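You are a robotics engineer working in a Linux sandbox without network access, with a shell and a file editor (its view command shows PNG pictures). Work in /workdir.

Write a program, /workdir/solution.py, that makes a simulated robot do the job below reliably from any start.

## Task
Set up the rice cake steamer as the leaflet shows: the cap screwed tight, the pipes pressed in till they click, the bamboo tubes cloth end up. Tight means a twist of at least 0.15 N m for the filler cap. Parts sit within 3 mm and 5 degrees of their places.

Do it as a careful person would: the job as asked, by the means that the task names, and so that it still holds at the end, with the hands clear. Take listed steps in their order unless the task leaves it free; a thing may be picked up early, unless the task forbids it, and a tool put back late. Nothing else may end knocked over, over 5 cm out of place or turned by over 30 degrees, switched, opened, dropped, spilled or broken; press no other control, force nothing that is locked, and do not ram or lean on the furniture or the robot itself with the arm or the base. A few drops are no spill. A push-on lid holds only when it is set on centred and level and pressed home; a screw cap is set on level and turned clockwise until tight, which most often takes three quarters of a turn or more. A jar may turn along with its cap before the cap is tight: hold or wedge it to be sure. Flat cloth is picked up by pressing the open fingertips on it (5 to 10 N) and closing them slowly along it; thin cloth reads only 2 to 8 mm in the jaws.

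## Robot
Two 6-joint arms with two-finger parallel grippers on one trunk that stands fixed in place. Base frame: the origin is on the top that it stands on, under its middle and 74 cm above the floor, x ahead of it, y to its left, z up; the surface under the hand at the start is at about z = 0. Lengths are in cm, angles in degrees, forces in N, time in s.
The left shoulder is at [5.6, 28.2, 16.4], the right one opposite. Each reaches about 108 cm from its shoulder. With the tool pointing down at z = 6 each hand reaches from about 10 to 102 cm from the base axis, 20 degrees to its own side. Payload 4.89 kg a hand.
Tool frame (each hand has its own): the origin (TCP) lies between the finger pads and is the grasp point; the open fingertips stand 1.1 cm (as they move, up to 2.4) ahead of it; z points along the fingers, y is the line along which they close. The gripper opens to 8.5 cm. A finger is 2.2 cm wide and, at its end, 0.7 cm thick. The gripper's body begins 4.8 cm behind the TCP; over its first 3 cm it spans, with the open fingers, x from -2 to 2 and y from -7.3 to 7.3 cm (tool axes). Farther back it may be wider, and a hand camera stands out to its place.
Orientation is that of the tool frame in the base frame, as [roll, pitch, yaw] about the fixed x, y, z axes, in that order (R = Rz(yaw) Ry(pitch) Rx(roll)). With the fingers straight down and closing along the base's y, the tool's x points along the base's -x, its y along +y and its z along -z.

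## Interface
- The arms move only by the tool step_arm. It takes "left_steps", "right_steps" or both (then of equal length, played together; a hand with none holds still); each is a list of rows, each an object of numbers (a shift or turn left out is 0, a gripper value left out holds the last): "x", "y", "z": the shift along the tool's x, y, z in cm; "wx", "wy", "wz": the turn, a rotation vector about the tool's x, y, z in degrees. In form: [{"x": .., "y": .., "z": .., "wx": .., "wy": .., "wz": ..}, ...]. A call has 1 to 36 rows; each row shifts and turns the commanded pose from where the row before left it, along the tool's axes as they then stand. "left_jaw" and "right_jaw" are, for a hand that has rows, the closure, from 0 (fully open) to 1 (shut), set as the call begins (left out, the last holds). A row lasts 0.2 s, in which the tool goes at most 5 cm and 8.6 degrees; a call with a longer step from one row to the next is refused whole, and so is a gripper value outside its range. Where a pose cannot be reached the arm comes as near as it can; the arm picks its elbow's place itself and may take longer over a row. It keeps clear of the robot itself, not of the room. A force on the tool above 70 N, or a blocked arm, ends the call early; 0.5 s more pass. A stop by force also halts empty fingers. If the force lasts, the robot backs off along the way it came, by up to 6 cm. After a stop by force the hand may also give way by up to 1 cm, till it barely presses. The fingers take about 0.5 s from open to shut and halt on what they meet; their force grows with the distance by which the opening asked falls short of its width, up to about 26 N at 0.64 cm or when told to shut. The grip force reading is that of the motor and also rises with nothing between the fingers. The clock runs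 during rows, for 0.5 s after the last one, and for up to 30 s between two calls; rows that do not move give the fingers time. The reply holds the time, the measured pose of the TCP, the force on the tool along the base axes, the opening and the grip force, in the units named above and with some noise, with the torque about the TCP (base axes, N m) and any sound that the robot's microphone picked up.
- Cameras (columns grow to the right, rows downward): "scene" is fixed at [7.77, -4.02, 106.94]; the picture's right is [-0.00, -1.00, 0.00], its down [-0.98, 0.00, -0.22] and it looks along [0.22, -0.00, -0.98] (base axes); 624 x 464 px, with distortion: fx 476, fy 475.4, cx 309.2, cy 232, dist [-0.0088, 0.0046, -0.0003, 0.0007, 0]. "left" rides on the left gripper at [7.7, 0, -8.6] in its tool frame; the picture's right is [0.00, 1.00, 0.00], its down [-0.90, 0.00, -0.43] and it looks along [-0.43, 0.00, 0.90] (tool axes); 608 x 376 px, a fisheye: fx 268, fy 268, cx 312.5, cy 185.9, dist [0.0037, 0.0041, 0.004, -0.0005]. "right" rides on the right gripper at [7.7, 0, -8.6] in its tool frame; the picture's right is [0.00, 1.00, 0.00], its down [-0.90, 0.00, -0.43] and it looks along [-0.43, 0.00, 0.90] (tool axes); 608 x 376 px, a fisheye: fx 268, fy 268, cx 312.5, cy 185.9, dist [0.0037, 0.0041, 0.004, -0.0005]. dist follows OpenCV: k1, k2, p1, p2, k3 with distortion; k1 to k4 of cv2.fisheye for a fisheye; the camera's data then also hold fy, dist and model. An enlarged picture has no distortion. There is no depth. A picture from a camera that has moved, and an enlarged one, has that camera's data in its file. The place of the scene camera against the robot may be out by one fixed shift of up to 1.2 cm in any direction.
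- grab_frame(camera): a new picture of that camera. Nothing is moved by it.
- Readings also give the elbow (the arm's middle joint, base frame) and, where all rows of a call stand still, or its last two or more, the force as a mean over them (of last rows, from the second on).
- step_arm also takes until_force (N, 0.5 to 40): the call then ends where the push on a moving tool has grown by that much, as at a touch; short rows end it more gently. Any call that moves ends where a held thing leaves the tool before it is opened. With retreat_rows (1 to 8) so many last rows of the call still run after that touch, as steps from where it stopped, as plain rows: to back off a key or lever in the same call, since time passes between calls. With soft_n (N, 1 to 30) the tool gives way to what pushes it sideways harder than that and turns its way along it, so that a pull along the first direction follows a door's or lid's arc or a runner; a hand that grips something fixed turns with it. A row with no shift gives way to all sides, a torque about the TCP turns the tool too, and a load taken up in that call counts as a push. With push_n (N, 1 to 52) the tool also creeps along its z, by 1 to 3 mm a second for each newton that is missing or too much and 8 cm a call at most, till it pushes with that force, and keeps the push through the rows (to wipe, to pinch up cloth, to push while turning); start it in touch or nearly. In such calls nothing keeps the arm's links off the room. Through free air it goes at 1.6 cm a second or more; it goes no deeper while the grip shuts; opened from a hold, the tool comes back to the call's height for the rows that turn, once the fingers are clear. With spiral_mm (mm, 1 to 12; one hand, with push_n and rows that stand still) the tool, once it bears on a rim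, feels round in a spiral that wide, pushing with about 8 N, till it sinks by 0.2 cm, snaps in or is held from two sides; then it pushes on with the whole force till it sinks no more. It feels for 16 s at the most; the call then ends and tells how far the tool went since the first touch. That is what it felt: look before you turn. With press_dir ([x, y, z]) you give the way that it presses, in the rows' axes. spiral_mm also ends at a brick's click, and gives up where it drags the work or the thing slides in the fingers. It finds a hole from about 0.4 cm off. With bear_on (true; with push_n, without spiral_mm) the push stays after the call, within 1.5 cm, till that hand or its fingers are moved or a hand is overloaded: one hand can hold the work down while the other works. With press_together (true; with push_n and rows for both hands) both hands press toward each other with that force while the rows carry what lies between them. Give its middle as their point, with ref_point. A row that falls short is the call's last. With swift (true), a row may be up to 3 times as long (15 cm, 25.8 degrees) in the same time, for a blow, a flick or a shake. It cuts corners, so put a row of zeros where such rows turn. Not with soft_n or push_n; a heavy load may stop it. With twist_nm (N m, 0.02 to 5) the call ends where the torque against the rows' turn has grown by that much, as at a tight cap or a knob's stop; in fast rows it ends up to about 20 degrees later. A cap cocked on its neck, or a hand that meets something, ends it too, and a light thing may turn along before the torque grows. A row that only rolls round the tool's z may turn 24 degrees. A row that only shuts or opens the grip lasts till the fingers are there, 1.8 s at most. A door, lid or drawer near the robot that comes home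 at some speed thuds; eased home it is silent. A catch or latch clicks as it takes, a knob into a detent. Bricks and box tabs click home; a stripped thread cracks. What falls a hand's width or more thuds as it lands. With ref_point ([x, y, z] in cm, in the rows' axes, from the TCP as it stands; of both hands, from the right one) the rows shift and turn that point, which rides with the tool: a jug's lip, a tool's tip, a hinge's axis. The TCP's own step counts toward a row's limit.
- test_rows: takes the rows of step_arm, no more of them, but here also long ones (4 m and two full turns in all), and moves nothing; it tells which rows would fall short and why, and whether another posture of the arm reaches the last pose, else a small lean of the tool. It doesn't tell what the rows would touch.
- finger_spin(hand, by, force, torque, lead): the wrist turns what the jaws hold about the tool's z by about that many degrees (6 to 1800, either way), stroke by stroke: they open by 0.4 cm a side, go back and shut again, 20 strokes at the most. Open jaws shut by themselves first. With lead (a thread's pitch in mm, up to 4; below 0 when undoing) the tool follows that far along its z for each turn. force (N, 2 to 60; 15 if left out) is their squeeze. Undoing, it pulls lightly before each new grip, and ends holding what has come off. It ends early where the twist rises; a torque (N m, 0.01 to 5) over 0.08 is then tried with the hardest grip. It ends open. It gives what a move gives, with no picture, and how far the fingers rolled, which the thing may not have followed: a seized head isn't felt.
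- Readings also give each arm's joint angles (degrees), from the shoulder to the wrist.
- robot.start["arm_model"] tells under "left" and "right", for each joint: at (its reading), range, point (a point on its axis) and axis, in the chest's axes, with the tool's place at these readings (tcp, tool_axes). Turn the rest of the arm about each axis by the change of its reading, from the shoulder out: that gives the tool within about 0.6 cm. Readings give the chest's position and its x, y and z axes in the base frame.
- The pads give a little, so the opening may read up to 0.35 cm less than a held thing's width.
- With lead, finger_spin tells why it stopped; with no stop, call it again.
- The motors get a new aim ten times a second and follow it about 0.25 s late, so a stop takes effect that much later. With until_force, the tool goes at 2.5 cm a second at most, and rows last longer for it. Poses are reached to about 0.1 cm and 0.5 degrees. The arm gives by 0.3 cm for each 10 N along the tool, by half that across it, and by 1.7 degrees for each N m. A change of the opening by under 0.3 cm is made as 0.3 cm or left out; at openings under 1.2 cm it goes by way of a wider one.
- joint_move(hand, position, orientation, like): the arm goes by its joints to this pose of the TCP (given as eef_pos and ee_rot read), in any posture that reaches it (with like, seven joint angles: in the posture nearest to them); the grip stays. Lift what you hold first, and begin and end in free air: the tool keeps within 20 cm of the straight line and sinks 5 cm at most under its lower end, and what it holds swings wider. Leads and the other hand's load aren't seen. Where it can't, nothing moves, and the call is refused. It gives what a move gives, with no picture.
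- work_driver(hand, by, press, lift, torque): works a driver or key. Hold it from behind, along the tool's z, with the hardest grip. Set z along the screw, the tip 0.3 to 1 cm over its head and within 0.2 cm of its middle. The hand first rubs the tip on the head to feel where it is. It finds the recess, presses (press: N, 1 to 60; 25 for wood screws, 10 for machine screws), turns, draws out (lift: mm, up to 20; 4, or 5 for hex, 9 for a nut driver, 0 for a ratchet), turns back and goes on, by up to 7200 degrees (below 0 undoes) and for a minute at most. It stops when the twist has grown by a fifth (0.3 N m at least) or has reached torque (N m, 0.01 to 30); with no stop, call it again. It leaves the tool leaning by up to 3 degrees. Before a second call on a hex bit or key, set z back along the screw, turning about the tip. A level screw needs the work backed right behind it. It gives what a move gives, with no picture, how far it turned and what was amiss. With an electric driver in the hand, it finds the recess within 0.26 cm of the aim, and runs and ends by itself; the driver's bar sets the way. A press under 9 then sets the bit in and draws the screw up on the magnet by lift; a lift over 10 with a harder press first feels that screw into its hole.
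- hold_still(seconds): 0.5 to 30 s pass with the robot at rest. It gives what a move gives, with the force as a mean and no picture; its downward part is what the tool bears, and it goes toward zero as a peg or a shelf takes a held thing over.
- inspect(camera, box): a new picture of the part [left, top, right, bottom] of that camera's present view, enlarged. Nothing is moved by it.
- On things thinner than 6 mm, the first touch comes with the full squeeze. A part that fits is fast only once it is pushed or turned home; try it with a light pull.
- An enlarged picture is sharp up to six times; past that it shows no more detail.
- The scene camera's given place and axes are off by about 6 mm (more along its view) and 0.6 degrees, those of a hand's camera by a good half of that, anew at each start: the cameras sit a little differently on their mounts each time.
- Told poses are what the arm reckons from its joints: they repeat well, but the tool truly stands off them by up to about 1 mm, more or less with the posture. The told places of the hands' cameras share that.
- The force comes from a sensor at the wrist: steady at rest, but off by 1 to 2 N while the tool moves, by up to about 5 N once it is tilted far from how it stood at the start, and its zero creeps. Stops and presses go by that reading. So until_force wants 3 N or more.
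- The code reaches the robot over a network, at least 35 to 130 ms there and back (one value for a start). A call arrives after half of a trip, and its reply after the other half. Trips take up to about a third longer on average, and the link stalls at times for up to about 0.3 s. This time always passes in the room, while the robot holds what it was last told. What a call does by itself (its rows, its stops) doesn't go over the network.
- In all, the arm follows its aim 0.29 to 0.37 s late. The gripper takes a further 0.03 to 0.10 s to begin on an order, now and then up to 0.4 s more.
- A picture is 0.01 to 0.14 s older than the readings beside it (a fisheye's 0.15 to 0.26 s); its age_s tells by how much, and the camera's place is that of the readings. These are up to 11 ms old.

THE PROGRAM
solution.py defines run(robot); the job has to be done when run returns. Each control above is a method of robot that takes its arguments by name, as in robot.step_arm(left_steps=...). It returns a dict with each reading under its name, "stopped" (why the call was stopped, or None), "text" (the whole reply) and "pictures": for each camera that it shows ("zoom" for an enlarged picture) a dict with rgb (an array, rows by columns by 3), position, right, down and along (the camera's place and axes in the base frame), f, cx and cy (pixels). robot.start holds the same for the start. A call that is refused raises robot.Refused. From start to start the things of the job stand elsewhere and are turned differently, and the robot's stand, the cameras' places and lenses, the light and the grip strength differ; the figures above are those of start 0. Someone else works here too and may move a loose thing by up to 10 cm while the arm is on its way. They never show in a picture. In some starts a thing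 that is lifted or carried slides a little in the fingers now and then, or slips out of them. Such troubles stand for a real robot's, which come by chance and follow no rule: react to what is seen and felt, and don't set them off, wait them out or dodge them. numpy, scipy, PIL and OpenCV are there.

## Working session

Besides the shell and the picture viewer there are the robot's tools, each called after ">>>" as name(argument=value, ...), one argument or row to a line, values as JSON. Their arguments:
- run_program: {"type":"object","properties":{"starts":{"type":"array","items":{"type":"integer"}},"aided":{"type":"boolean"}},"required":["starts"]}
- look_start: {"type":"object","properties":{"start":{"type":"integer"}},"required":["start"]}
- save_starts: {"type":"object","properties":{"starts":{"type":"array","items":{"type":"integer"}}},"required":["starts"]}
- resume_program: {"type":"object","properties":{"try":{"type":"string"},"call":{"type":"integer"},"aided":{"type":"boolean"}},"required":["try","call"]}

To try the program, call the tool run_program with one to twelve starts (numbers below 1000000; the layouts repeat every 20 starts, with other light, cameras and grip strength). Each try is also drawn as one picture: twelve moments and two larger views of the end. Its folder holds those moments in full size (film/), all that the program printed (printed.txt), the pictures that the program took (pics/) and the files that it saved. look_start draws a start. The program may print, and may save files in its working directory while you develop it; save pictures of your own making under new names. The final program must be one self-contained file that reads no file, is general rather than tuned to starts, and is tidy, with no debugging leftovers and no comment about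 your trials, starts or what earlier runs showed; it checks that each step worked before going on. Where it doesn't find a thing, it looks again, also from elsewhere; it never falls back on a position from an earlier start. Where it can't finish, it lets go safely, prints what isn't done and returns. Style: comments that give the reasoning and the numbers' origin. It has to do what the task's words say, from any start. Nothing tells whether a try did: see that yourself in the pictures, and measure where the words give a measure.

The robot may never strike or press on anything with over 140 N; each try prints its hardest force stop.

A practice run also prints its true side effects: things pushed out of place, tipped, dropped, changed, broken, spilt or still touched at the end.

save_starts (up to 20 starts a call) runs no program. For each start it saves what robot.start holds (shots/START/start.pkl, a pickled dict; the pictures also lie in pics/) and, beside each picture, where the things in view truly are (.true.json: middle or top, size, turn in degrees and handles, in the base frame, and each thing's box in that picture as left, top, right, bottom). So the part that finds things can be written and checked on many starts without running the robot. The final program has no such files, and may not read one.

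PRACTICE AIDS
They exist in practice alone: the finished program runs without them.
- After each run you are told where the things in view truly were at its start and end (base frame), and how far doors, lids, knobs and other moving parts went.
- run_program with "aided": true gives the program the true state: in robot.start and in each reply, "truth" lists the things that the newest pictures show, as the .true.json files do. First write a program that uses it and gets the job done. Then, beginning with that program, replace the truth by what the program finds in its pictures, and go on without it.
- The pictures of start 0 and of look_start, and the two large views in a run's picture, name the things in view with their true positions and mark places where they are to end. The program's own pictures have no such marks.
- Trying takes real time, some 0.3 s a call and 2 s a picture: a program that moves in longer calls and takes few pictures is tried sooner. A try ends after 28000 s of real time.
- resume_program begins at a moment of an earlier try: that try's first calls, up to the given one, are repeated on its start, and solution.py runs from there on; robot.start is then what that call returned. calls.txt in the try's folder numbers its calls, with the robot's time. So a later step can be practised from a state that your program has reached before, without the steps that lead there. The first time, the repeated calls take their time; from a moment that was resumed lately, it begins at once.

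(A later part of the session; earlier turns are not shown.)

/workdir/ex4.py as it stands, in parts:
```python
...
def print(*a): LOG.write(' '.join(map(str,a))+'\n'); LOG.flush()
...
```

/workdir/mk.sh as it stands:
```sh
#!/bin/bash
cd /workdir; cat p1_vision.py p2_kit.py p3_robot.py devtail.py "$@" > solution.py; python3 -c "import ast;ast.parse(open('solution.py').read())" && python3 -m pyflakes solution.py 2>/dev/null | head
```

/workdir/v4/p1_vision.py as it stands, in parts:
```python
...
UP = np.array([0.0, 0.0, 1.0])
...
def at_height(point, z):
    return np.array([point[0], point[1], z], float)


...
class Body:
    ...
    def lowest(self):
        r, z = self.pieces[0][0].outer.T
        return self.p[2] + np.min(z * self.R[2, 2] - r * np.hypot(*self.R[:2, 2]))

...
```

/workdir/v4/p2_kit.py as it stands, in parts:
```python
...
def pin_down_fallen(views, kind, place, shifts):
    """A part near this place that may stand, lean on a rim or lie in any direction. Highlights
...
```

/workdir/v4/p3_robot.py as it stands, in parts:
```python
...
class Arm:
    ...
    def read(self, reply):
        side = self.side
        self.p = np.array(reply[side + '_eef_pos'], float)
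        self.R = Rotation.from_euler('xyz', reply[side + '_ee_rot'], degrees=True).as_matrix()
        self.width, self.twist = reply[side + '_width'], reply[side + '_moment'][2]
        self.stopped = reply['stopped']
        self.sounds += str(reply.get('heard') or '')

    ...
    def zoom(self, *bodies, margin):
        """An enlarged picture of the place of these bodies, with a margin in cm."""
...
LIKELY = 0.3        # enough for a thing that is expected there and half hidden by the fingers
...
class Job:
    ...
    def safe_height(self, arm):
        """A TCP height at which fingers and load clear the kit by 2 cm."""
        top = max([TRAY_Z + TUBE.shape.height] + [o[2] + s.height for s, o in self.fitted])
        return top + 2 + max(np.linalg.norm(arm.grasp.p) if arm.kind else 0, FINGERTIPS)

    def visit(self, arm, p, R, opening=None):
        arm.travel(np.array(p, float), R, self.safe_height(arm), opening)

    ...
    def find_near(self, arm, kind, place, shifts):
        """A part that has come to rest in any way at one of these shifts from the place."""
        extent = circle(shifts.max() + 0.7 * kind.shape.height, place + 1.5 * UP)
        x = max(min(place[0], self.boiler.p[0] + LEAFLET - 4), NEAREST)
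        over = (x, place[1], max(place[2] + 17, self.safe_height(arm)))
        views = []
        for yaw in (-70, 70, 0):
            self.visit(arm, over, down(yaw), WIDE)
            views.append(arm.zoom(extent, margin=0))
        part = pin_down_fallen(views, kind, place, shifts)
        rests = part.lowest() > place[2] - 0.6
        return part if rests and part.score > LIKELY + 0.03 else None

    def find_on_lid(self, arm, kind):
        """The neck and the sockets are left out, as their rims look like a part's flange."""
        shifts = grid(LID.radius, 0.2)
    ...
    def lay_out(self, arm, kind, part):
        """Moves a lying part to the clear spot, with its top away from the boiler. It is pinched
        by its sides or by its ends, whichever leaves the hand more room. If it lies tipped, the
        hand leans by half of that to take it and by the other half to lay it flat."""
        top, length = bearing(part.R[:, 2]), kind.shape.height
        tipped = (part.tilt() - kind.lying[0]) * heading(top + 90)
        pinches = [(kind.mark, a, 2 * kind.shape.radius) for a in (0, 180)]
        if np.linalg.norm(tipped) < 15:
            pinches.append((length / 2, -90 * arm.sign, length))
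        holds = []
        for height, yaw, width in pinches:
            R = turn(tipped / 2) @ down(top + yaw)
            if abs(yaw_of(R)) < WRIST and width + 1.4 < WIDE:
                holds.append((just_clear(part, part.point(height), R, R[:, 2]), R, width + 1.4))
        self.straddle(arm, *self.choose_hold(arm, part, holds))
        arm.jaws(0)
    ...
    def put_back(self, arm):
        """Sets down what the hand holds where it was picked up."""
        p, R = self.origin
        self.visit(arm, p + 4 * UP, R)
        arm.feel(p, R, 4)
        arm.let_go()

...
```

```bash
cd /workdir && python3 - <<'EOF'
def edit(name, pairs):
    s=open(name).read()
    for a,b in pairs:
        assert s.count(a)==1,(name,a,s.count(a))
        s=s.replace(a,b)
    open(name,'w').write(s)
edit('p3_robot.py',[
("""            views.append(arm.zoom(extent, margin=0))
        part = pin_down_fallen(views, kind, place, shifts)
        rests = part.lowest() > place[2] - 0.6
        return part if rests and part.score > LIKELY + 0.03 else None
""","""            views.append(arm.zoom(extent, margin=0))
            views[-1].screens.append(self.boiler)
        part = pin_down_fallen(views, kind, place, shifts)
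        # A part gives 70 or more in evidence; a few stray edges round the boiler give far less.
        seen = part.score > LIKELY + 0.03 and part.evidence > 50
        return part if seen and part.lowest() > place[2] - 0.6 else None
"""),
("""        \"\"\"Sets down what the hand holds where it was picked up.\"\"\"
        p, R = self.origin
        self.visit(arm, p + 4 * UP, R)
""","""        \"\"\"Sets down what the hand holds where it was picked up, or on what it meets there.\"\"\"
        p, R = self.origin
        self.visit(arm, at_height(p, self.safe_height(arm)), R)
"""),
])
EOF
./mk.sh ex17.py
```

```text
(no output)
```

>>> run_program(
  starts=[17,8,1,20,24],
  aided=true,
)

```text
start 17: the program ran to its end; ended at 1103 s after 699 calls; force stops 0; side effects: none; picture: runs/052_start17/film.png
truly, at the start (base frame, cm): tin boiler middle [36.0, 1.7, 5.5], turned -85.0 degrees; bamboo tube middle [37.0, -18.7, 6.4], turned -89.0 degrees; bamboo tube middle [37.1, -27.2, 6.4], turned -89.0 degrees; bamboo tube middle [37.3, -35.7, 6.4], turned -89.0 degrees; filler sieve middle [31.1, 30.1, 2.1], turned -102.0 degrees; steam pipe middle [44.7, 41.0, 3.1], turned -102.0 degrees; steam pipe middle [42.9, 32.7, 3.1], turned -102.0 degrees; steam pipe middle [41.1, 24.4, 3.1], turned -102.0 degrees; filler cap middle [33.2, 39.9, 2.1], turned -102.0 degrees; steamer leaflet middle [65.1, 3.1, 13.3], turned -91.0 degrees; yellow t-shirt middle [51.0, 63.3, 2.6], its own corners (two of the hem, then the upper outer ends) [[47.5, 65.0, 0.2], [46.1, 63.1, 0.2], [50.9, 54.6, 0.1], [42.3, 73.0, 0.1]], the middle of its top edge [52.0, 68.6, 0.2], 24% lying open; beige parts tray middle [39.0, 33.5, 0.8], turned -102.0 degrees
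truly, at the end (base frame, cm): tin boiler middle [36.0, 1.7, 5.5], turned -86.0 degrees; bamboo tube middle [43.2, -11.2, 2.2], turned -17.0 degrees; bamboo tube middle [32.6, 6.7, 16.1], turned 174.0 degrees; bamboo tube middle [41.9, 2.0, 16.1], turned -85.0 degrees; steam pipe middle [32.6, 6.7, 11.2], turned -159.0 degrees; steam pipe middle [33.3, -3.7, 11.2], turned -38.0 degrees; steam pipe middle [41.9, 2.1, 11.2], turned -98.0 degrees; filler cap middle [36.0, 1.7, 11.6], turned 162.0 degrees; beige parts tray middle [39.0, 33.5, 0.8], turned -102.0 degrees; yellow t-shirt middle [51.0, 63.3, 2.6], its own corners (two of the hem, then the upper outer ends) [[47.5, 65.0, 0.2], [46.1, 63.1, 0.2], [50.9, 54.6, 0.1], [42.3, 73.0, 0.1]], the middle of its top edge [52.0, 68.6, 0.2], 24% lying open; beige peg tray middle [37.1, -27.2, 1.1], turned -89.0 degrees
DROP tube
the tube slipped out of the fingers; trying again
something was in the way of the right hand; trying again
something was in the way of the right hand; trying again
something was in the way of the right hand; trying again
something was in the way of the right hand; trying again
something was in the way of the right hand; trying again
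Stopping: something was in the way of the right hand. Not fitted: tube

start 8: the program ran to its end; ended at 613 s after 291 calls; force stops 0; side effects: none; picture: runs/052_start8/film.png
truly, at the start (base frame, cm): tin boiler middle [33.8, -8.0, 5.5], turned -85.0 degrees; bamboo tube middle [36.8, -30.9, 6.4], turned -87.0 degrees; bamboo tube middle [37.3, -39.4, 6.4], turned -87.0 degrees; bamboo tube middle [37.8, -47.9, 6.4], turned -87.0 degrees; filler sieve middle [30.4, 20.7, 2.1], turned -102.0 degrees; steam pipe middle [44.1, 31.5, 3.1], turned -102.0 degrees; steam pipe middle [42.3, 23.2, 3.1], turned -102.0 degrees; steam pipe middle [40.5, 14.9, 3.1], turned -102.0 degrees; filler cap middle [32.6, 30.4, 2.1], turned -102.0 degrees; steamer leaflet middle [65.6, -8.4, 13.3], turned -90.0 degrees; beige parts tray middle [38.3, 24.1, 0.8], turned -102.0 degrees; yellow t-shirt middle [51.0, 53.3, 2.6], its own corners (two of the hem, then the upper outer ends) [[47.5, 55.0, 0.2], [46.1, 53.1, 0.2], [50.9, 44.6, 0.1], [42.3, 63.0, 0.1]], the middle of its top edge [52.0, 58.6, 0.2], 24% lying open
truly, at the end (base frame, cm): tin boiler middle [33.4, -9.4, 5.5], turned -80.0 degrees; bamboo tube middle [36.8, -30.9, 6.4], turned -87.0 degrees; bamboo tube middle [37.3, -39.4, 6.4], turned -87.0 degrees; bamboo tube middle [37.8, -47.9, 6.4], turned -87.0 degrees; filler sieve middle [33.4, -9.4, 10.6], turned -81.0 degrees; steam pipe middle [44.1, 31.5, 3.1], turned -102.0 degrees; steam pipe middle [42.3, 23.2, 3.1], turned -102.0 degrees; steam pipe middle [40.5, 14.9, 3.1], turned -102.0 degrees; filler cap middle [33.4, -9.4, 11.6], turned -174.0 degrees; steamer leaflet middle [65.6, -8.4, 13.3], turned -90.0 degrees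; beige peg tray middle [37.3, -39.4, 1.1], turned -87.0 degrees; beige parts tray middle [38.3, 24.1, 0.8], turned -102.0 degrees
DROP cap
the sieve is no longer where it was; trying again
the cap slipped out of the fingers; trying again
something was in the way of the left hand; trying again
something was in the way of the left hand; trying again
something was in the way of the left hand; trying again
the boiler is not where it was; trying again
done

start 1: the program ran to its end; ended at 388 s after 175 calls; force stops 0; side effects: none; picture: runs/052_start1/film.png
truly, at the start (base frame, cm): tin boiler middle [29.7, -12.4, 5.5], turned -88.0 degrees; bamboo tube middle [32.8, -32.5, 6.4], turned -90.0 degrees; bamboo tube middle [32.9, -41.0, 6.4], turned -90.0 degrees; bamboo tube middle [32.9, -49.5, 6.4], turned -90.0 degrees; filler sieve middle [27.3, 14.5, 2.1], turned -98.0 degrees; steam pipe middle [40.2, 26.2, 3.1], turned -98.0 degrees; steam pipe middle [38.9, 17.8, 3.1], turned -98.0 degrees; steam pipe middle [37.7, 9.4, 3.1], turned -98.0 degrees; filler cap middle [28.8, 24.3, 2.1], turned -98.0 degrees; steamer leaflet middle [60.6, -13.4, 13.3], turned -90.0 degrees; beige parts tray middle [35.0, 18.4, 0.8], turned -98.0 degrees; yellow t-shirt middle [46.0, 48.3, 2.6], its own corners (two of the hem, then the upper outer ends) [[42.5, 50.0, 0.2], [41.1, 48.1, 0.2], [45.9, 39.6, 0.1], [37.3, 58.0, 0.1]], the middle of its top edge [47.0, 53.6, 0.2], 24% lying open; beige peg tray middle [32.9, -41.0, 1.1], turned -90.0 degrees
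truly, at the end (base frame, cm): tin boiler middle [29.7, -12.4, 5.5], turned -88.0 degrees; bamboo tube middle [32.8, -32.5, 6.4], turned -90.0 degrees; bamboo tube middle [32.9, -41.0, 6.4], turned -90.0 degrees; bamboo tube middle [32.9, -49.5, 6.4], turned -90.0 degrees; filler sieve middle [29.7, -12.4, 10.6], turned 77.0 degrees; steam pipe middle [40.2, 26.2, 3.1], turned -98.0 degrees; steam pipe middle [38.9, 17.8, 3.1], turned -98.0 degrees; steam pipe middle [37.7, 9.4, 3.1], turned -98.0 degrees; filler cap middle [28.8, 24.3, 2.1], turned -98.0 degrees; steamer leaflet middle [60.6, -13.4, 13.3], turned -90.0 degrees; beige peg tray middle [32.9, -41.0, 1.1], turned -90.0 degrees; beige parts tray middle [35.0, 18.4, 0.8], turned -98.0 degrees
DROP sieve
the sieve slipped out of the fingers; trying again
done

start 20: the program ran to its end; ended at 519 s after 226 calls; force stops 0; side effects: none; picture: runs/052_start20/film.png
truly, at the start (base frame, cm): tin boiler middle [28.2, -9.5, 5.5], turned -90.0 degrees; bamboo tube middle [34.0, -29.0, 6.4], turned -90.0 degrees; bamboo tube middle [34.0, -37.5, 6.4], turned -90.0 degrees; bamboo tube middle [34.0, -46.0, 6.4], turned -90.0 degrees; filler sieve middle [27.0, 20.8, 2.1], turned -100.0 degrees; steam pipe middle [40.1, 32.2, 3.1], turned -100.0 degrees; steam pipe middle [38.7, 23.8, 3.1], turned -100.0 degrees; steam pipe middle [37.2, 15.4, 3.1], turned -100.0 degrees; filler cap middle [28.7, 30.6, 2.1], turned -100.0 degrees; steamer leaflet middle [60.6, -8.4, 13.3], turned -90.0 degrees; beige parts tray middle [34.8, 24.5, 0.8], turned -100.0 degrees; yellow t-shirt middle [46.0, 53.3, 2.6], its own corners (two of the hem, then the upper outer ends) [[42.5, 55.0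, 0.2], [41.1, 53.1, 0.2], [45.9, 44.6, 0.1], [37.3, 63.0, 0.1]], the middle of its top edge [47.0, 58.6, 0.2], 24% lying open
truly, at the end (base frame, cm): tin boiler middle [28.2, -9.5, 5.5], turned -90.0 degrees; bamboo tube middle [34.0, -29.0, 6.4], turned -90.0 degrees; bamboo tube middle [34.0, -37.5, 6.4], turned -90.0 degrees; bamboo tube middle [34.0, -46.0, 6.4], turned -90.0 degrees; filler sieve middle [28.1, -9.5, 10.6], turned 71.0 degrees; steam pipe middle [40.2, 32.2, 3.1], turned -100.0 degrees; steam pipe middle [38.7, 23.8, 3.1], turned -100.0 degrees; steam pipe middle [37.2, 15.4, 3.1], turned -100.0 degrees; filler cap middle [28.7, 30.6, 2.1], turned -100.0 degrees; steamer leaflet middle [60.6, -8.4, 13.3], turned -90.0 degrees; beige peg tray middle [34.0, -37.5, 1.1], turned -90.0 degrees
DROP sieve
the sieve slipped out of the fingers; trying again
the sieve cannot be made out in the fingers; trying again
the sieve is no longer where it was; trying again
done

start 24: the program ran to its end; ended at 205 s after 102 calls; force stops 0; side effects: none; picture: runs/052_start24/film.png
truly, at the start (base frame, cm): tin boiler middle [28.9, -8.9, 5.5], turned -88.0 degrees; bamboo tube middle [29.7, -31.9, 6.4], turned -79.0 degrees; bamboo tube middle [31.3, -40.2, 6.4], turned -79.0 degrees; bamboo tube middle [32.8, -48.6, 6.4], turned -79.0 degrees; filler sieve middle [28.1, 18.8, 2.1], turned -102.0 degrees; steam pipe middle [41.7, 29.7, 3.1], turned -102.0 degrees; steam pipe middle [39.9, 21.4, 3.1], turned -102.0 degrees; steam pipe middle [38.2, 13.1, 3.1], turned -102.0 degrees; filler cap middle [30.2, 28.6, 2.1], turned -102.0 degrees; steamer leaflet middle [60.6, -8.4, 13.3], turned -90.0 degrees; yellow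 t-shirt middle [46.0, 53.3, 2.6], its own corners (two of the hem, then the upper outer ends) [[42.5, 55.0, 0.2], [41.1, 53.1, 0.2], [45.9, 44.6, 0.1], [37.3, 63.0, 0.1]], the middle of its top edge [47.0, 58.6, 0.2], 24% lying open; beige parts tray middle [36.0, 22.2, 0.8], turned -102.0 degrees
truly, at the end (base frame, cm): tin boiler middle [28.9, -8.9, 5.5], turned -88.0 degrees; bamboo tube middle [29.7, -31.9, 6.4], turned -79.0 degrees; bamboo tube middle [31.3, -40.2, 6.4], turned -79.0 degrees; bamboo tube middle [32.8, -48.6, 6.4], turned -79.0 degrees; filler sieve middle [28.8, -8.9, 10.6], turned -99.0 degrees; steam pipe middle [41.7, 29.7, 3.1], turned -102.0 degrees; steam pipe middle [39.9, 21.4, 3.1], turned -102.0 degrees; steam pipe middle [38.2, 13.1, 3.1], turned -102.0 degrees; filler cap middle [30.2, 28.6, 2.1], turned -102.0 degrees; steamer leaflet middle [60.6, -8.4, 13.3], turned -90.0 degrees; beige peg tray middle [31.3, -40.2, 1.1], turned -79.0 degrees; beige parts tray middle [36.0, 22.2, 0.8], turned -102.0 degrees
DROP sieve
the sieve is no longer where it was; trying again
the sieve slipped out of the fingers; trying again
done
```

```bash
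cd /workdir && awk '/DROP/{f=1} f' runs/051_start7/log.txt | grep "find_near ('p\|pick " | grep -v " fit " | cut -c1-130 | head -5; echo; awk '/DROP/{f=1} f' runs/052_start17/log.txt | grep "find_near ('p\|stopped in" | cut -c1-150 | head -8
```

```text
[317] pick tube grasp [-0.    0.    9.55] [ 0.01  0.   -1.  ]
[352] pick tube grasp [-0.07  0.    9.4 ] [ 0.01 -0.   -1.  ]
[419] find_near ('p [ 34.83 -18.36   1.94] tilt 90.9 sc 0.41 ev 159 tube err [ 0.13 -0.07 -0.06] ttilt 90 tfoot -0.2 tyaw 122.0', 
[444] find_near ('p [ 41.71 -12.85   2.47] tilt 91.9 sc 0.51 ev 220 tube err [-0.01 -0.04  0.07] ttilt 94 tfoot -0.3 tyaw -157.0',
[454] pick tube grasp [-8.12 -0.    3.51] [ 0.97  0.   -0.26]

[429] find_near ('p [ 41.2  -16.99   2.73] tilt 96.1 sc 0.42 ev 149 tube err [-0.02 -0.19 -0.1 ] ttilt 98 tfoot -0.8 tyaw -17.0', (array([43.4, -8.8, 
[435]    step r 11 {'until_force': 6} [44.33, -8.46, 6.27] [179.6, -2.8, -109.5] F [-0.1, -0.1, 0.3] Mz 0.04 w 4.52 0.1 ['stopped in row 7 (right hand
[481] find_near ('p [ 41.21 -17.     2.68] tilt 95.1 sc 0.39 ev 132 tube err [-0.02 -0.18 -0.05] ttilt 98 tfoot -0.8 tyaw -17.0', (array([43.4, -8.8, 
[487]    step r 11 {'until_force': 6} [44.19, -8.6, 6.28] [179.8, -2.6, -109.3] F [0.6, -0.4, 0.4] Mz 0.01 w 4.52 0.1 ['stopped in row 8 (right hand):
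[533] find_near ('p [ 41.19 -16.98   2.77] tilt 96.5 sc 0.42 ev 147 tube err [-0.03 -0.18 -0.11] ttilt 98 tfoot -0.8 tyaw -17.0', (array([43.4, -8.8, 
[539]    step r 11 {'until_force': 6} [44.25, -8.54, 6.29] [179.8, -3.3, -109.4] F [-0.1, -0.4, 1.4] Mz 0.04 w 4.52 0.4 ['stopped in row 7 (right hand
[585] find_near ('p [ 41.22 -17.     2.66] tilt 95.2 sc 0.40 ev 138 tube err [-0.01 -0.19 -0.07] ttilt 98 tfoot -0.8 tyaw -17.0', (array([43.4, -8.8, 
[591]    step r 11 {'until_force': 6} [44.11, -8.63, 6.28] [-180.0, -2.7, -109.5] F [0.5, -1.0, 0.6] Mz 0.01 w 4.52 0.1 ['stopped in row 7 (right hand
```

```bash
cd /workdir && python3 - <<'EOF'
s=open('p3_robot.py').read()
a="        pinches = [(kind.mark, a, 2 * kind.shape.radius) for a in (0, 180)]\n"
b="""        pinches = [(height, yaw, 2 * kind.shape.radius)
                   for height in (kind.mark, length - kind.mark) for yaw in (0, 180)]
"""
assert s.count(a)==1
open('p3_robot.py','w').write(s.replace(a,b))
EOF
cat > final.sh <<'EOF'
#!/bin/bash
cd /workdir; cat p1_vision.py p2_kit.py p3_robot.py > solution.py
python3 - <<'PY'
import ast,re,collections,builtins
src=open('solution.py').read(); t=ast.parse(src)
words=collections.Counter(re.findall(r'[A-Za-z_]\w*',' '.join(ast.unparse(n) for n in t.body)))
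defs=[n.name for n in ast.walk(t) if isinstance(n,(ast.FunctionDef,ast.ClassDef))]+[n.id for n in ast.walk(t) if isinstance(n,ast.Name) and isinstance(n.ctx,ast.Store)]+[n.attr for n in ast.walk(t) if isinstance(n,ast.Attribute) and isinstance(n.ctx,ast.Store)]+[a.asname or a.name for n in ast.walk(t) if isinstance(n,(ast.Import,ast.ImportFrom)) for a in n.names]+[a.arg for a in ast.walk(t) if isinstance(a,ast.arg)]
print('once only:',sorted({d for d in defs if words[d]<2}))
print('undefined:',{n.id for n in ast.walk(t) if isinstance(n,ast.Name)}-set(defs)-set(dir(builtins))-{h.name for h in ast.walk(t) if isinstance(h,ast.ExceptHandler)})
for f in ast.walk(t):
    if isinstance(f,ast.FunctionDef):
        st={n.id for n in ast.walk(f) if isinstance(n,ast.Name) and isinstance(n.ctx,ast.Store)}|{a.arg for a in f.args.args}
        ld={n.id for n in ast.walk(f) if isinstance(n,ast.Name) and isinstance(n.ctx,ast.Load)}
        if st-ld-{'_'}: print('unused in',f.name,st-ld)
print('long:',[i+1 for i,l in enumerate(src.split('\n')) if len(l)>100],'lines',src.count('\n'),'bad words:',re.findall(r'truth|open\(|debug|TODO|run 0|start \d',src))
PY
EOF
chmod +x final.sh; mkdir -p v5; cp p1_vision.py p2_kit.py p3_robot.py v5/; ./final.sh
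```

```text
once only: []
undefined: set()
long: [] lines 1229 bad words: []
```

>>> run_program(
  starts=[110,111,112,113,114,115,116,117,118,119],
)

```text
start 110: the program ran to its end; ended at 617 s after 378 calls; force stops 0; side effects: none; picture: runs/053_start110/film.png
truly, at the start (base frame, cm): tin boiler middle [31.1, -13.9, 5.5], turned -95.0 degrees; bamboo tube middle [30.7, -36.1, 6.4], turned -83.0 degrees; bamboo tube middle [31.8, -44.5, 6.4], turned -83.0 degrees; bamboo tube middle [32.9, -52.9, 6.4], turned -83.0 degrees; filler sieve middle [27.3, 13.5, 2.1], turned -97.0 degrees; steam pipe middle [39.8, 25.7, 3.1], turned -97.0 degrees; steam pipe middle [38.8, 17.3, 3.1], turned -97.0 degrees; steam pipe middle [37.8, 8.8, 3.1], turned -97.0 degrees; filler cap middle [28.4, 23.5, 2.1], turned -97.0 degrees; steamer leaflet middle [60.6, -13.4, 13.3], turned -90.0 degrees; beige parts tray middle [34.8, 17.7, 0.8], turned -97.0 degrees; yellow t-shirt middle [46.0, 48.3, 2.6], its own corners (two of the hem, then the upper outer ends) [[42.5, 50.0, 0.2], [41.1, 48.1, 0.2], [45.9, 39.7, 0.1], [37.3, 58.0, 0.1]], the middle of its top edge [47.0, 53.7, 0.2], 24% lying open; beige peg tray middle [31.8, -44.5, 1.1], turned -83.0 degrees
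truly, at the end (base frame, cm): tin boiler middle [31.0, -13.8, 5.5], turned -95.0 degrees; bamboo tube middle [27.6, -18.8, 16.1], turned -13.0 degrees; bamboo tube middle [28.5, -8.4, 16.1], turned 174.0 degrees; bamboo tube middle [37.0, -14.3, 16.1], turned -87.0 degrees; steam pipe middle [28.4, -8.4, 11.2], turned -162.0 degrees; steam pipe middle [27.6, -18.8, 11.2], turned -40.0 degrees; steam pipe middle [37.0, -14.3, 11.2], turned -102.0 degrees; filler cap middle [31.0, -13.8, 11.6], turned 168.0 degrees; yellow t-shirt middle [46.0, 48.3, 2.6], its own corners (two of the hem, then the upper outer ends) [[42.5, 50.0, 0.2], [41.1, 48.1, 0.2], [45.9, 39.7, 0.1], [37.3, 58.0, 0.1]], the middle of its top edge [47.0, 53.7, 0.2], 24% lying open; beige peg tray middle [31.8, -44.5, 1.1], turned -83.0 degrees
The steamer is set up.

start 111: the program ran to its end; ended at 604 s after 372 calls; force stops 0; side effects: none; picture: runs/053_start111/film.png
truly, at the start (base frame, cm): tin boiler middle [32.6, -8.0, 5.5], turned -90.0 degrees; bamboo tube middle [32.8, -29.6, 6.4], turned -87.0 degrees; bamboo tube middle [33.2, -38.1, 6.4], turned -87.0 degrees; bamboo tube middle [33.6, -46.6, 6.4], turned -87.0 degrees; filler sieve middle [26.1, 20.1, 2.1], turned -102.0 degrees; steam pipe middle [39.7, 31.0, 3.1], turned -102.0 degrees; steam pipe middle [37.9, 22.7, 3.1], turned -102.0 degrees; steam pipe middle [36.1, 14.4, 3.1], turned -102.0 degrees; filler cap middle [28.2, 29.9, 2.1], turned -102.0 degrees; steamer leaflet middle [60.6, -8.4, 13.3], turned -90.0 degrees; beige parts tray middle [34.0, 23.5, 0.8], turned -102.0 degrees; yellow t-shirt middle [46.0, 53.3, 2.6], its own corners (two of the hem, then the upper outer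 ends) [[42.5, 55.0, 0.2], [41.1, 53.1, 0.2], [45.9, 44.6, 0.1], [37.3, 63.0, 0.1]], the middle of its top edge [47.0, 58.6, 0.2], 24% lying open; beige peg tray middle [33.2, -38.1, 1.1], turned -87.0 degrees
truly, at the end (base frame, cm): tin boiler middle [32.6, -8.2, 5.5], turned -90.0 degrees; bamboo tube middle [29.5, -13.4, 16.1], turned -22.0 degrees; bamboo tube middle [38.6, -8.2, 16.1], turned -127.0 degrees; bamboo tube middle [29.6, -3.0, 16.1], turned 177.0 degrees; steam pipe middle [38.6, -8.2, 11.2], turned -102.0 degrees; steam pipe middle [29.5, -13.3, 11.2], turned -42.0 degrees; steam pipe middle [29.6, -2.9, 11.2], turned -162.0 degrees; filler cap middle [32.6, -8.2, 11.6], turned 163.0 degrees; yellow t-shirt middle [46.0, 53.3, 2.6], its own corners (two of the hem, then the upper outer ends) [[42.5, 55.0, 0.2], [41.1, 53.1, 0.2], [45.9, 44.6, 0.1], [37.3, 63.0, 0.1]], the middle of its top edge [47.0, 58.6, 0.2], 24% lying open; beige peg tray middle [33.2, -38.1, 1.1], turned -87.0 degrees
The steamer is set up.

start 112: the program ran to its end; ended at 594 s after 380 calls; force stops 0; side effects: none; picture: runs/053_start112/film.png
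truly, at the start (base frame, cm): tin boiler middle [33.7, -8.8, 5.5], turned -88.0 degrees; bamboo tube middle [31.8, -31.9, 6.4], turned -94.0 degrees; bamboo tube middle [31.3, -40.4, 6.4], turned -94.0 degrees; bamboo tube middle [30.7, -48.9, 6.4], turned -94.0 degrees; filler sieve middle [28.1, 18.3, 2.1], turned -101.0 degrees; steam pipe middle [41.4, 29.5, 3.1], turned -101.0 degrees; steam pipe middle [39.8, 21.2, 3.1], turned -101.0 degrees; steam pipe middle [38.3, 12.8, 3.1], turned -101.0 degrees; filler cap middle [29.9, 28.1, 2.1], turned -101.0 degrees; steamer leaflet middle [60.6, -8.4, 13.3], turned -90.0 degrees; beige parts tray middle [35.9, 21.9, 0.8], turned -101.0 degrees; beige peg tray middle [31.3, -40.4, 1.1], turned -94.0 degrees
truly, at the end (base frame, cm): tin boiler middle [33.6, -8.9, 5.5], turned -88.0 degrees; bamboo tube middle [30.8, -14.1, 16.1], turned -38.0 degrees; bamboo tube middle [39.7, -8.7, 16.1], turned -132.0 degrees; bamboo tube middle [30.5, -3.8, 16.1], turned 169.0 degrees; steam pipe middle [39.6, -8.6, 11.2], turned -98.0 degrees; steam pipe middle [30.8, -14.2, 11.2], turned -39.0 degrees; steam pipe middle [30.4, -3.8, 11.2], turned -159.0 degrees; filler cap middle [33.6, -8.9, 11.6], turned 164.0 degrees; yellow t-shirt middle [46.0, 53.3, 2.6], its own corners (two of the hem, then the upper outer ends) [[42.5, 55.0, 0.2], [41.1, 53.1, 0.2], [45.9, 44.6, 0.1], [37.3, 63.0, 0.1]], the middle of its top edge [47.0, 58.6, 0.2], 24% lying open; beige peg tray middle [31.3, -40.4, 1.1], turned -94.0 degrees
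The steamer is set up.

start 113: the program ran to its end; ended at 583 s after 377 calls; force stops 0; side effects: none; picture: runs/053_start113/film.png
truly, at the start (base frame, cm): tin boiler middle [30.3, -7.4, 5.5], turned -88.0 degrees; bamboo tube middle [31.7, -31.7, 6.4], turned -89.0 degrees; bamboo tube middle [31.8, -40.2, 6.4], turned -89.0 degrees; bamboo tube middle [31.9, -48.7, 6.4], turned -89.0 degrees; filler sieve middle [25.8, 20.0, 2.1], turned -101.0 degrees; steam pipe middle [39.2, 31.1, 3.1], turned -101.0 degrees; steam pipe middle [37.5, 22.7, 3.1], turned -101.0 degrees; steam pipe middle [35.9, 14.4, 3.1], turned -101.0 degrees; filler cap middle [27.7, 29.8, 2.1], turned -101.0 degrees; steamer leaflet middle [60.6, -8.4, 13.3], turned -90.0 degrees; beige parts tray middle [33.6, 23.5, 0.8], turned -101.0 degrees; yellow t-shirt middle [46.0, 53.3, 2.6], its own corners (two of the hem, then the upper outer ends) [[42.5, 55.0, 0.2], [41.1, 53.1, 0.2], [45.9, 44.6, 0.1], [37.3, 63.0, 0.1]], the middle of its top edge [47.0, 58.6, 0.2], 24% lying open; beige peg tray middle [31.8, -40.2, 1.1], turned -89.0 degrees
truly, at the end (base frame, cm): tin boiler middle [30.2, -7.5, 5.5], turned -88.0 degrees; bamboo tube middle [27.4, -12.8, 16.1], turned -27.0 degrees; bamboo tube middle [36.2, -7.2, 16.1], turned -127.0 degrees; bamboo tube middle [27.1, -2.4, 16.1], turned 177.0 degrees; steam pipe middle [36.2, -7.2, 11.2], turned -100.0 degrees; steam pipe middle [27.4, -12.8, 11.2], turned -39.0 degrees; steam pipe middle [27.0, -2.4, 11.2], turned -160.0 degrees; filler cap middle [30.2, -7.5, 11.6], turned 163.0 degrees; yellow t-shirt middle [46.0, 53.3, 2.6], its own corners (two of the hem, then the upper outer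 ends) [[42.5, 55.0, 0.2], [41.1, 53.1, 0.2], [45.9, 44.6, 0.1], [37.3, 63.0, 0.1]], the middle of its top edge [47.0, 58.6, 0.2], 24% lying open; beige peg tray middle [31.8, -40.2, 1.1], turned -89.0 degrees
The steamer is set up.

start 114: the program ran to its end; ended at 637 s after 401 calls; force stops 0; side effects: none; picture: runs/053_start114/film.png
truly, at the start (base frame, cm): tin boiler middle [30.5, -7.6, 5.5], turned -86.0 degrees; bamboo tube middle [32.0, -30.1, 6.4], turned -85.0 degrees; bamboo tube middle [32.8, -38.6, 6.4], turned -85.0 degrees; bamboo tube middle [33.6, -47.0, 6.4], turned -85.0 degrees; filler sieve middle [26.1, 20.1, 2.1], turned -102.0 degrees; steam pipe middle [39.7, 31.0, 3.1], turned -102.0 degrees; steam pipe middle [37.9, 22.7, 3.1], turned -102.0 degrees; steam pipe middle [36.1, 14.4, 3.1], turned -102.0 degrees; filler cap middle [28.2, 29.9, 2.1], turned -102.0 degrees; steamer leaflet middle [60.6, -8.4, 13.3], turned -90.0 degrees; beige parts tray middle [34.0, 23.5, 0.8], turned -102.0 degrees; yellow t-shirt middle [46.0, 53.3, 2.6], its own corners (two of the hem, then the upper outer ends) [[42.5, 55.0, 0.2], [41.1, 53.1, 0.2], [45.9, 44.6, 0.1], [37.3, 63.0, 0.1]], the middle of its top edge [47.0, 58.6, 0.2], 24% lying open; beige peg tray middle [32.8, -38.6, 1.1], turned -85.0 degrees
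truly, at the end (base frame, cm): tin boiler middle [30.5, -7.7, 5.5], turned -87.0 degrees; bamboo tube middle [27.7, -13.0, 16.1], turned -22.0 degrees; bamboo tube middle [36.5, -7.3, 16.1], turned -121.0 degrees; bamboo tube middle [27.2, -2.7, 16.1], turned 178.0 degrees; steam pipe middle [27.8, -13.0, 11.2], turned -39.0 degrees; steam pipe middle [36.5, -7.3, 11.2], turned -98.0 degrees; steam pipe middle [27.2, -2.6, 11.2], turned -159.0 degrees; filler cap middle [30.5, -7.7, 11.6], turned 164.0 degrees; yellow t-shirt middle [46.0, 53.3, 2.6], its own corners (two of the hem, then the upper outer ends) [[42.5, 55.0, 0.2], [41.1, 53.1, 0.2], [45.9, 44.6, 0.1], [37.3, 63.0, 0.1]], the middle of its top edge [47.0, 58.6, 0.2], 24% lying open; beige peg tray middle [32.8, -38.6, 1.1], turned -85.0 degrees; beige parts tray middle [34.0, 23.5, 0.8], turned -102.0 degrees
The steamer is set up.

start 115: the program ran to its end; ended at 596 s after 375 calls; force stops 0; side effects: none; picture: runs/053_start115/film.png
truly, at the start (base frame, cm): tin boiler middle [33.9, 0.5, 5.5], turned -92.0 degrees; bamboo tube middle [36.1, -21.5, 6.4], turned -86.0 degrees; bamboo tube middle [36.6, -30.0, 6.4], turned -86.0 degrees; bamboo tube middle [37.2, -38.5, 6.4], turned -86.0 degrees; filler sieve middle [30.6, 27.8, 2.1], turned -96.0 degrees; steam pipe middle [42.9, 40.1, 3.1], turned -96.0 degrees; steam pipe middle [42.1, 31.6, 3.1], turned -96.0 degrees; steam pipe middle [41.2, 23.2, 3.1], turned -96.0 degrees; filler cap middle [31.6, 37.7, 2.1], turned -96.0 degrees; steamer leaflet middle [65.6, 1.6, 13.3], turned -90.0 degrees; yellow t-shirt middle [51.0, 63.3, 2.6], its own corners (two of the hem, then the upper outer ends) [[47.5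, 65.0, 0.2], [46.1, 63.1, 0.2], [50.9, 54.6, 0.1], [42.3, 73.0, 0.1]], the middle of its top edge [52.0, 68.6, 0.2], 24% lying open; beige parts tray middle [38.1, 32.0, 0.8], turned -96.0 degrees; beige peg tray middle [36.6, -30.0, 1.1], turned -86.0 degrees
truly, at the end (base frame, cm): tin boiler middle [33.8, 0.4, 5.5], turned -92.0 degrees; bamboo tube middle [39.9, 0.2, 16.1], turned -127.0 degrees; bamboo tube middle [30.6, -4.6, 16.1], turned -28.0 degrees; bamboo tube middle [31.0, 5.7, 16.1], turned 172.0 degrees; steam pipe middle [30.6, -4.6, 11.2], turned -39.0 degrees; steam pipe middle [39.8, 0.2, 11.2], turned -99.0 degrees; steam pipe middle [31.1, 5.8, 11.2], turned -159.0 degrees; filler cap middle [33.8, 0.4, 11.6], turned 166.0 degrees; yellow t-shirt middle [51.0, 63.3, 2.6], its own corners (two of the hem, then the upper outer ends) [[47.5, 65.0, 0.2], [46.1, 63.1, 0.2], [50.9, 54.6, 0.1], [42.3, 73.0, 0.1]], the middle of its top edge [52.0, 68.6, 0.2], 24% lying open; beige parts tray middle [38.1, 32.0, 0.8], turned -96.0 degrees; beige peg tray middle [36.6, -30.0, 1.1], turned -86.0 degrees
The steamer is set up.

start 116: the program ran to its end; ended at 667 s after 403 calls; force stops 0; side effects: none; picture: runs/053_start116/film.png
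truly, at the start (base frame, cm): tin boiler middle [28.8, -7.5, 5.5], turned -91.0 degrees; bamboo tube middle [32.0, -30.4, 6.4], turned -96.0 degrees; bamboo tube middle [31.1, -38.9, 6.4], turned -96.0 degrees; bamboo tube middle [30.1, -47.3, 6.4], turned -96.0 degrees; filler sieve middle [26.1, 20.1, 2.1], turned -102.0 degrees; steam pipe middle [39.7, 31.0, 3.1], turned -102.0 degrees; steam pipe middle [37.9, 22.7, 3.1], turned -102.0 degrees; steam pipe middle [36.1, 14.4, 3.1], turned -102.0 degrees; filler cap middle [28.2, 29.9, 2.1], turned -102.0 degrees; steamer leaflet middle [60.5, -7.8, 13.3], turned -90.0 degrees; yellow t-shirt middle [46.0, 53.3, 2.6], its own corners (two of the hem, then the upper outer ends) [[42.5, 55.0, 0.2], [41.1, 53.1, 0.2], [45.9, 44.6, 0.1], [37.3, 63.0, 0.1]], the middle of its top edge [47.0, 58.6, 0.2], 24% lying open; beige parts tray middle [34.0, 23.5, 0.8], turned -102.0 degrees
truly, at the end (base frame, cm): tin boiler middle [28.9, -7.6, 5.5], turned -91.0 degrees; bamboo tube middle [25.8, -12.7, 16.1], turned -38.0 degrees; bamboo tube middle [34.9, -7.8, 16.1], turned -138.0 degrees; bamboo tube middle [26.0, -2.4, 16.1], turned 163.0 degrees; steam pipe middle [26.0, -2.4, 11.2], turned -163.0 degrees; steam pipe middle [34.9, -7.7, 11.2], turned -103.0 degrees; steam pipe middle [25.8, -12.8, 11.2], turned -41.0 degrees; filler cap middle [28.9, -7.6, 11.6], turned 164.0 degrees; yellow t-shirt middle [46.0, 53.3, 2.6], its own corners (two of the hem, then the upper outer ends) [[42.5, 55.0, 0.2], [41.1, 53.1, 0.2], [45.9, 44.6, 0.1], [37.3, 63.0, 0.1]], the middle of its top edge [47.0, 58.6, 0.2], 24% lying open; beige peg tray middle [31.1, -38.9, 1.1], turned -96.0 degrees
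the sieve is no longer where it was; trying again
The steamer is set up.

start 117: the program ran to its end; ended at 596 s after 377 calls; force stops 0; side effects: none; picture: runs/053_start117/film.png
truly, at the start (base frame, cm): tin boiler middle [36.0, 1.7, 5.5], turned -85.0 degrees; bamboo tube middle [37.0, -18.7, 6.4], turned -89.0 degrees; bamboo tube middle [37.1, -27.2, 6.4], turned -89.0 degrees; bamboo tube middle [37.3, -35.7, 6.4], turned -89.0 degrees; filler sieve middle [31.1, 30.1, 2.1], turned -102.0 degrees; steam pipe middle [44.7, 41.0, 3.1], turned -102.0 degrees; steam pipe middle [42.9, 32.7, 3.1], turned -102.0 degrees; steam pipe middle [41.1, 24.4, 3.1], turned -102.0 degrees; filler cap middle [33.2, 39.9, 2.1], turned -102.0 degrees; steamer leaflet middle [65.1, 3.1, 13.3], turned -91.0 degrees; yellow t-shirt middle [51.0, 63.3, 2.6], its own corners (two of the hem, then the upper outer ends) [[47.5, 65.0, 0.2], [46.1, 63.1, 0.2], [50.9, 54.6, 0.1], [42.3, 73.0, 0.1]], the middle of its top edge [52.0, 68.6, 0.2], 24% lying open; beige peg tray middle [37.1, -27.2, 1.1], turned -89.0 degrees
truly, at the end (base frame, cm): tin boiler middle [36.0, 1.6, 5.5], turned -85.0 degrees; bamboo tube middle [32.6, 6.5, 16.1], turned -136.0 degrees; bamboo tube middle [42.0, 2.1, 16.1], turned -125.0 degrees; bamboo tube middle [33.4, -3.8, 16.1], turned -25.0 degrees; steam pipe middle [32.6, 6.5, 11.2], turned -158.0 degrees; steam pipe middle [42.0, 2.1, 11.2], turned -98.0 degrees; steam pipe middle [33.4, -3.8, 11.2], turned -37.0 degrees; filler cap middle [36.0, 1.6, 11.6], turned 164.0 degrees; beige parts tray middle [39.0, 33.5, 0.8], turned -102.0 degrees; yellow t-shirt middle [51.0, 63.3, 2.6], its own corners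 (two of the hem, then the upper outer ends) [[47.5, 65.0, 0.2], [46.1, 63.1, 0.2], [50.9, 54.6, 0.1], [42.3, 73.0, 0.1]], the middle of its top edge [52.0, 68.6, 0.2], 24% lying open; beige peg tray middle [37.1, -27.2, 1.1], turned -89.0 degrees
The steamer is set up.

start 118: the program ran to its end; ended at 581 s after 374 calls; force stops 0; side effects: none; picture: runs/053_start118/film.png
truly, at the start (base frame, cm): tin boiler middle [33.3, -3.3, 5.5], turned -98.0 degrees; bamboo tube middle [36.8, -24.5, 6.4], turned -87.0 degrees; bamboo tube middle [37.3, -33.0, 6.4], turned -87.0 degrees; bamboo tube middle [37.8, -41.5, 6.4], turned -87.0 degrees; filler sieve middle [31.6, 24.6, 2.1], turned -100.0 degrees; steam pipe middle [44.8, 35.9, 3.1], turned -100.0 degrees; steam pipe middle [43.3, 27.6, 3.1], turned -100.0 degrees; steam pipe middle [41.9, 19.2, 3.1], turned -100.0 degrees; filler cap middle [33.4, 34.4, 2.1], turned -100.0 degrees; steamer leaflet middle [65.6, -3.4, 13.3], turned -90.0 degrees; yellow t-shirt middle [51.0, 58.3, 2.6], its own corners (two of the hem, then the upper outer ends) [[47.5, 60.0, 0.2], [46.1, 58.1, 0.2], [50.9, 49.6, 0.1], [42.3, 68.0, 0.1]], the middle of its top edge [52.0, 63.6, 0.2], 24% lying open; beige parts tray middle [39.4, 28.3, 0.8], turned -100.0 degrees
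truly, at the end (base frame, cm): tin boiler middle [33.2, -3.3, 5.5], turned -98.0 degrees; bamboo tube middle [39.2, -4.2, 16.1], turned -135.0 degrees; bamboo tube middle [29.5, -8.0, 16.1], turned -36.0 degrees; bamboo tube middle [31.0, 2.2, 16.1], turned 165.0 degrees; steam pipe middle [39.2, -4.2, 11.2], turned -109.0 degrees; steam pipe middle [29.5, -8.0, 11.2], turned -48.0 degrees; steam pipe middle [31.0, 2.2, 11.2], turned -168.0 degrees; filler cap middle [33.2, -3.3, 11.6], turned 165.0 degrees; yellow t-shirt middle [51.0, 58.3, 2.6], its own corners (two of the hem, then the upper outer ends) [[47.5, 60.0, 0.2], [46.1, 58.1, 0.2], [50.9, 49.6, 0.1], [42.3, 68.0, 0.1]], the middle of its top edge [52.0, 63.6, 0.2], 24% lying open; beige peg tray middle [37.3, -33.0, 1.1], turned -87.0 degrees; beige parts tray middle [39.4, 28.3, 0.8], turned -100.0 degrees
The steamer is set up.

start 119: the program ran to its end; ended at 626 s after 373 calls; force stops 0; side effects: none; picture: runs/053_start119/film.png
truly, at the start (base frame, cm): tin boiler middle [37.8, -3.6, 5.5], turned -93.0 degrees; bamboo tube middle [36.5, -25.0, 6.4], turned -91.0 degrees; bamboo tube middle [36.4, -33.5, 6.4], turned -91.0 degrees; bamboo tube middle [36.3, -42.0, 6.4], turned -91.0 degrees; filler sieve middle [31.6, 21.6, 2.1], turned -93.0 degrees; steam pipe middle [43.3, 34.4, 3.1], turned -93.0 degrees; steam pipe middle [42.8, 25.9, 3.1], turned -93.0 degrees; steam pipe middle [42.4, 17.5, 3.1], turned -93.0 degrees; filler cap middle [32.1, 31.5, 2.1], turned -93.0 degrees; beige parts tray middle [38.8, 26.2, 0.8], turned -93.0 degrees; yellow t-shirt middle [51.0, 58.3, 2.6], its own corners (two of the hem, then the upper outer ends) [[47.5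, 60.0, 0.2], [46.1, 58.1, 0.2], [50.9, 49.6, 0.1], [42.3, 68.0, 0.1]], the middle of its top edge [52.0, 63.6, 0.2], 24% lying open; steamer leaflet middle [65.6, -3.4, 13.3], turned -90.0 degrees; beige peg tray middle [36.4, -33.5, 1.1], turned -91.0 degrees
truly, at the end (base frame, cm): tin boiler middle [37.9, -3.7, 5.5], turned -93.0 degrees; bamboo tube middle [43.9, -4.0, 16.1], turned -134.0 degrees; bamboo tube middle [34.6, -8.8, 16.1], turned -35.0 degrees; bamboo tube middle [35.2, 1.6, 16.1], turned 167.0 degrees; steam pipe middle [35.1, 1.6, 11.2], turned -156.0 degrees; steam pipe middle [43.9, -4.0, 11.2], turned -96.0 degrees; steam pipe middle [34.6, -8.8, 11.2], turned -36.0 degrees; filler cap middle [37.9, -3.7, 11.6], turned 158.0 degrees; yellow t-shirt middle [51.0, 58.3, 2.6], its own corners (two of the hem, then the upper outer ends) [[47.5, 60.0, 0.2], [46.1, 58.1, 0.2], [50.9, 49.6, 0.1], [42.3, 68.0, 0.1]], the middle of its top edge [52.0, 63.6, 0.2], 24% lying open; beige peg tray middle [36.4, -33.5, 1.1], turned -91.0 degrees; beige parts tray middle [38.8, 26.2, 0.8], turned -93.0 degrees
The steamer is set up.
```

```bash
cd /workdir && wc -l solution.py && python3 -m py_compile solution.py && echo ok && ls runs | tail -12 && ls runs/053_start116 && cat runs/053_start116/printed.txt; grep -n "open(\|pickle\|truth\|imwrite" solution.py | head
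```

```text
1229 solution.py
ok
052_start24
052_start8
053_start110
053_start111
053_start112
053_start113
053_start114
053_start115
053_start116
053_start117
053_start118
053_start119
calls.txt
film
film.png
pics
printed.txt
solution.py
the sieve is no longer where it was; trying again
The steamer is set up.
```

View /workdir/runs/053_start116/film.png

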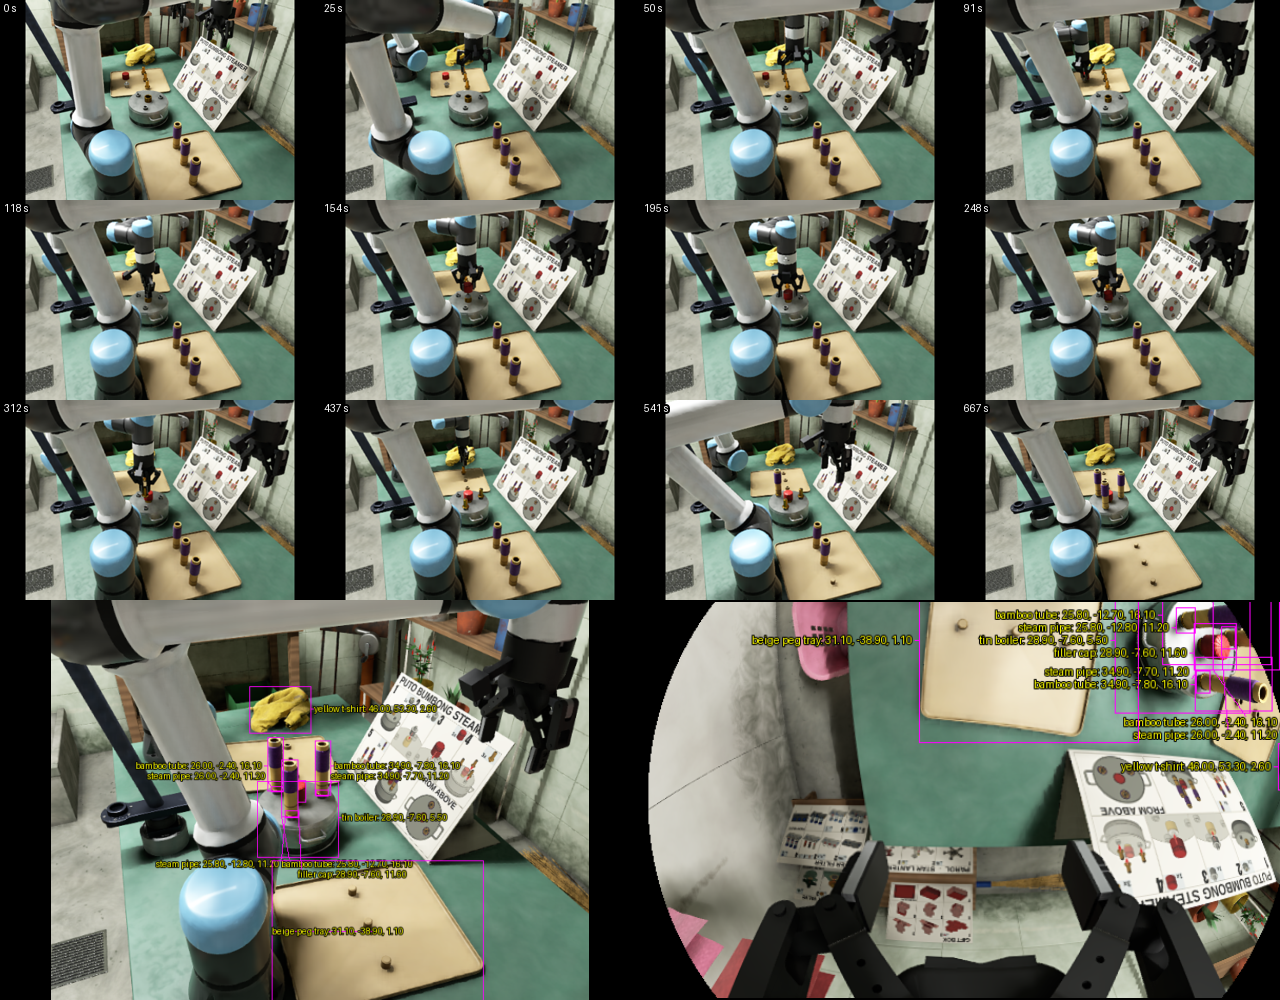

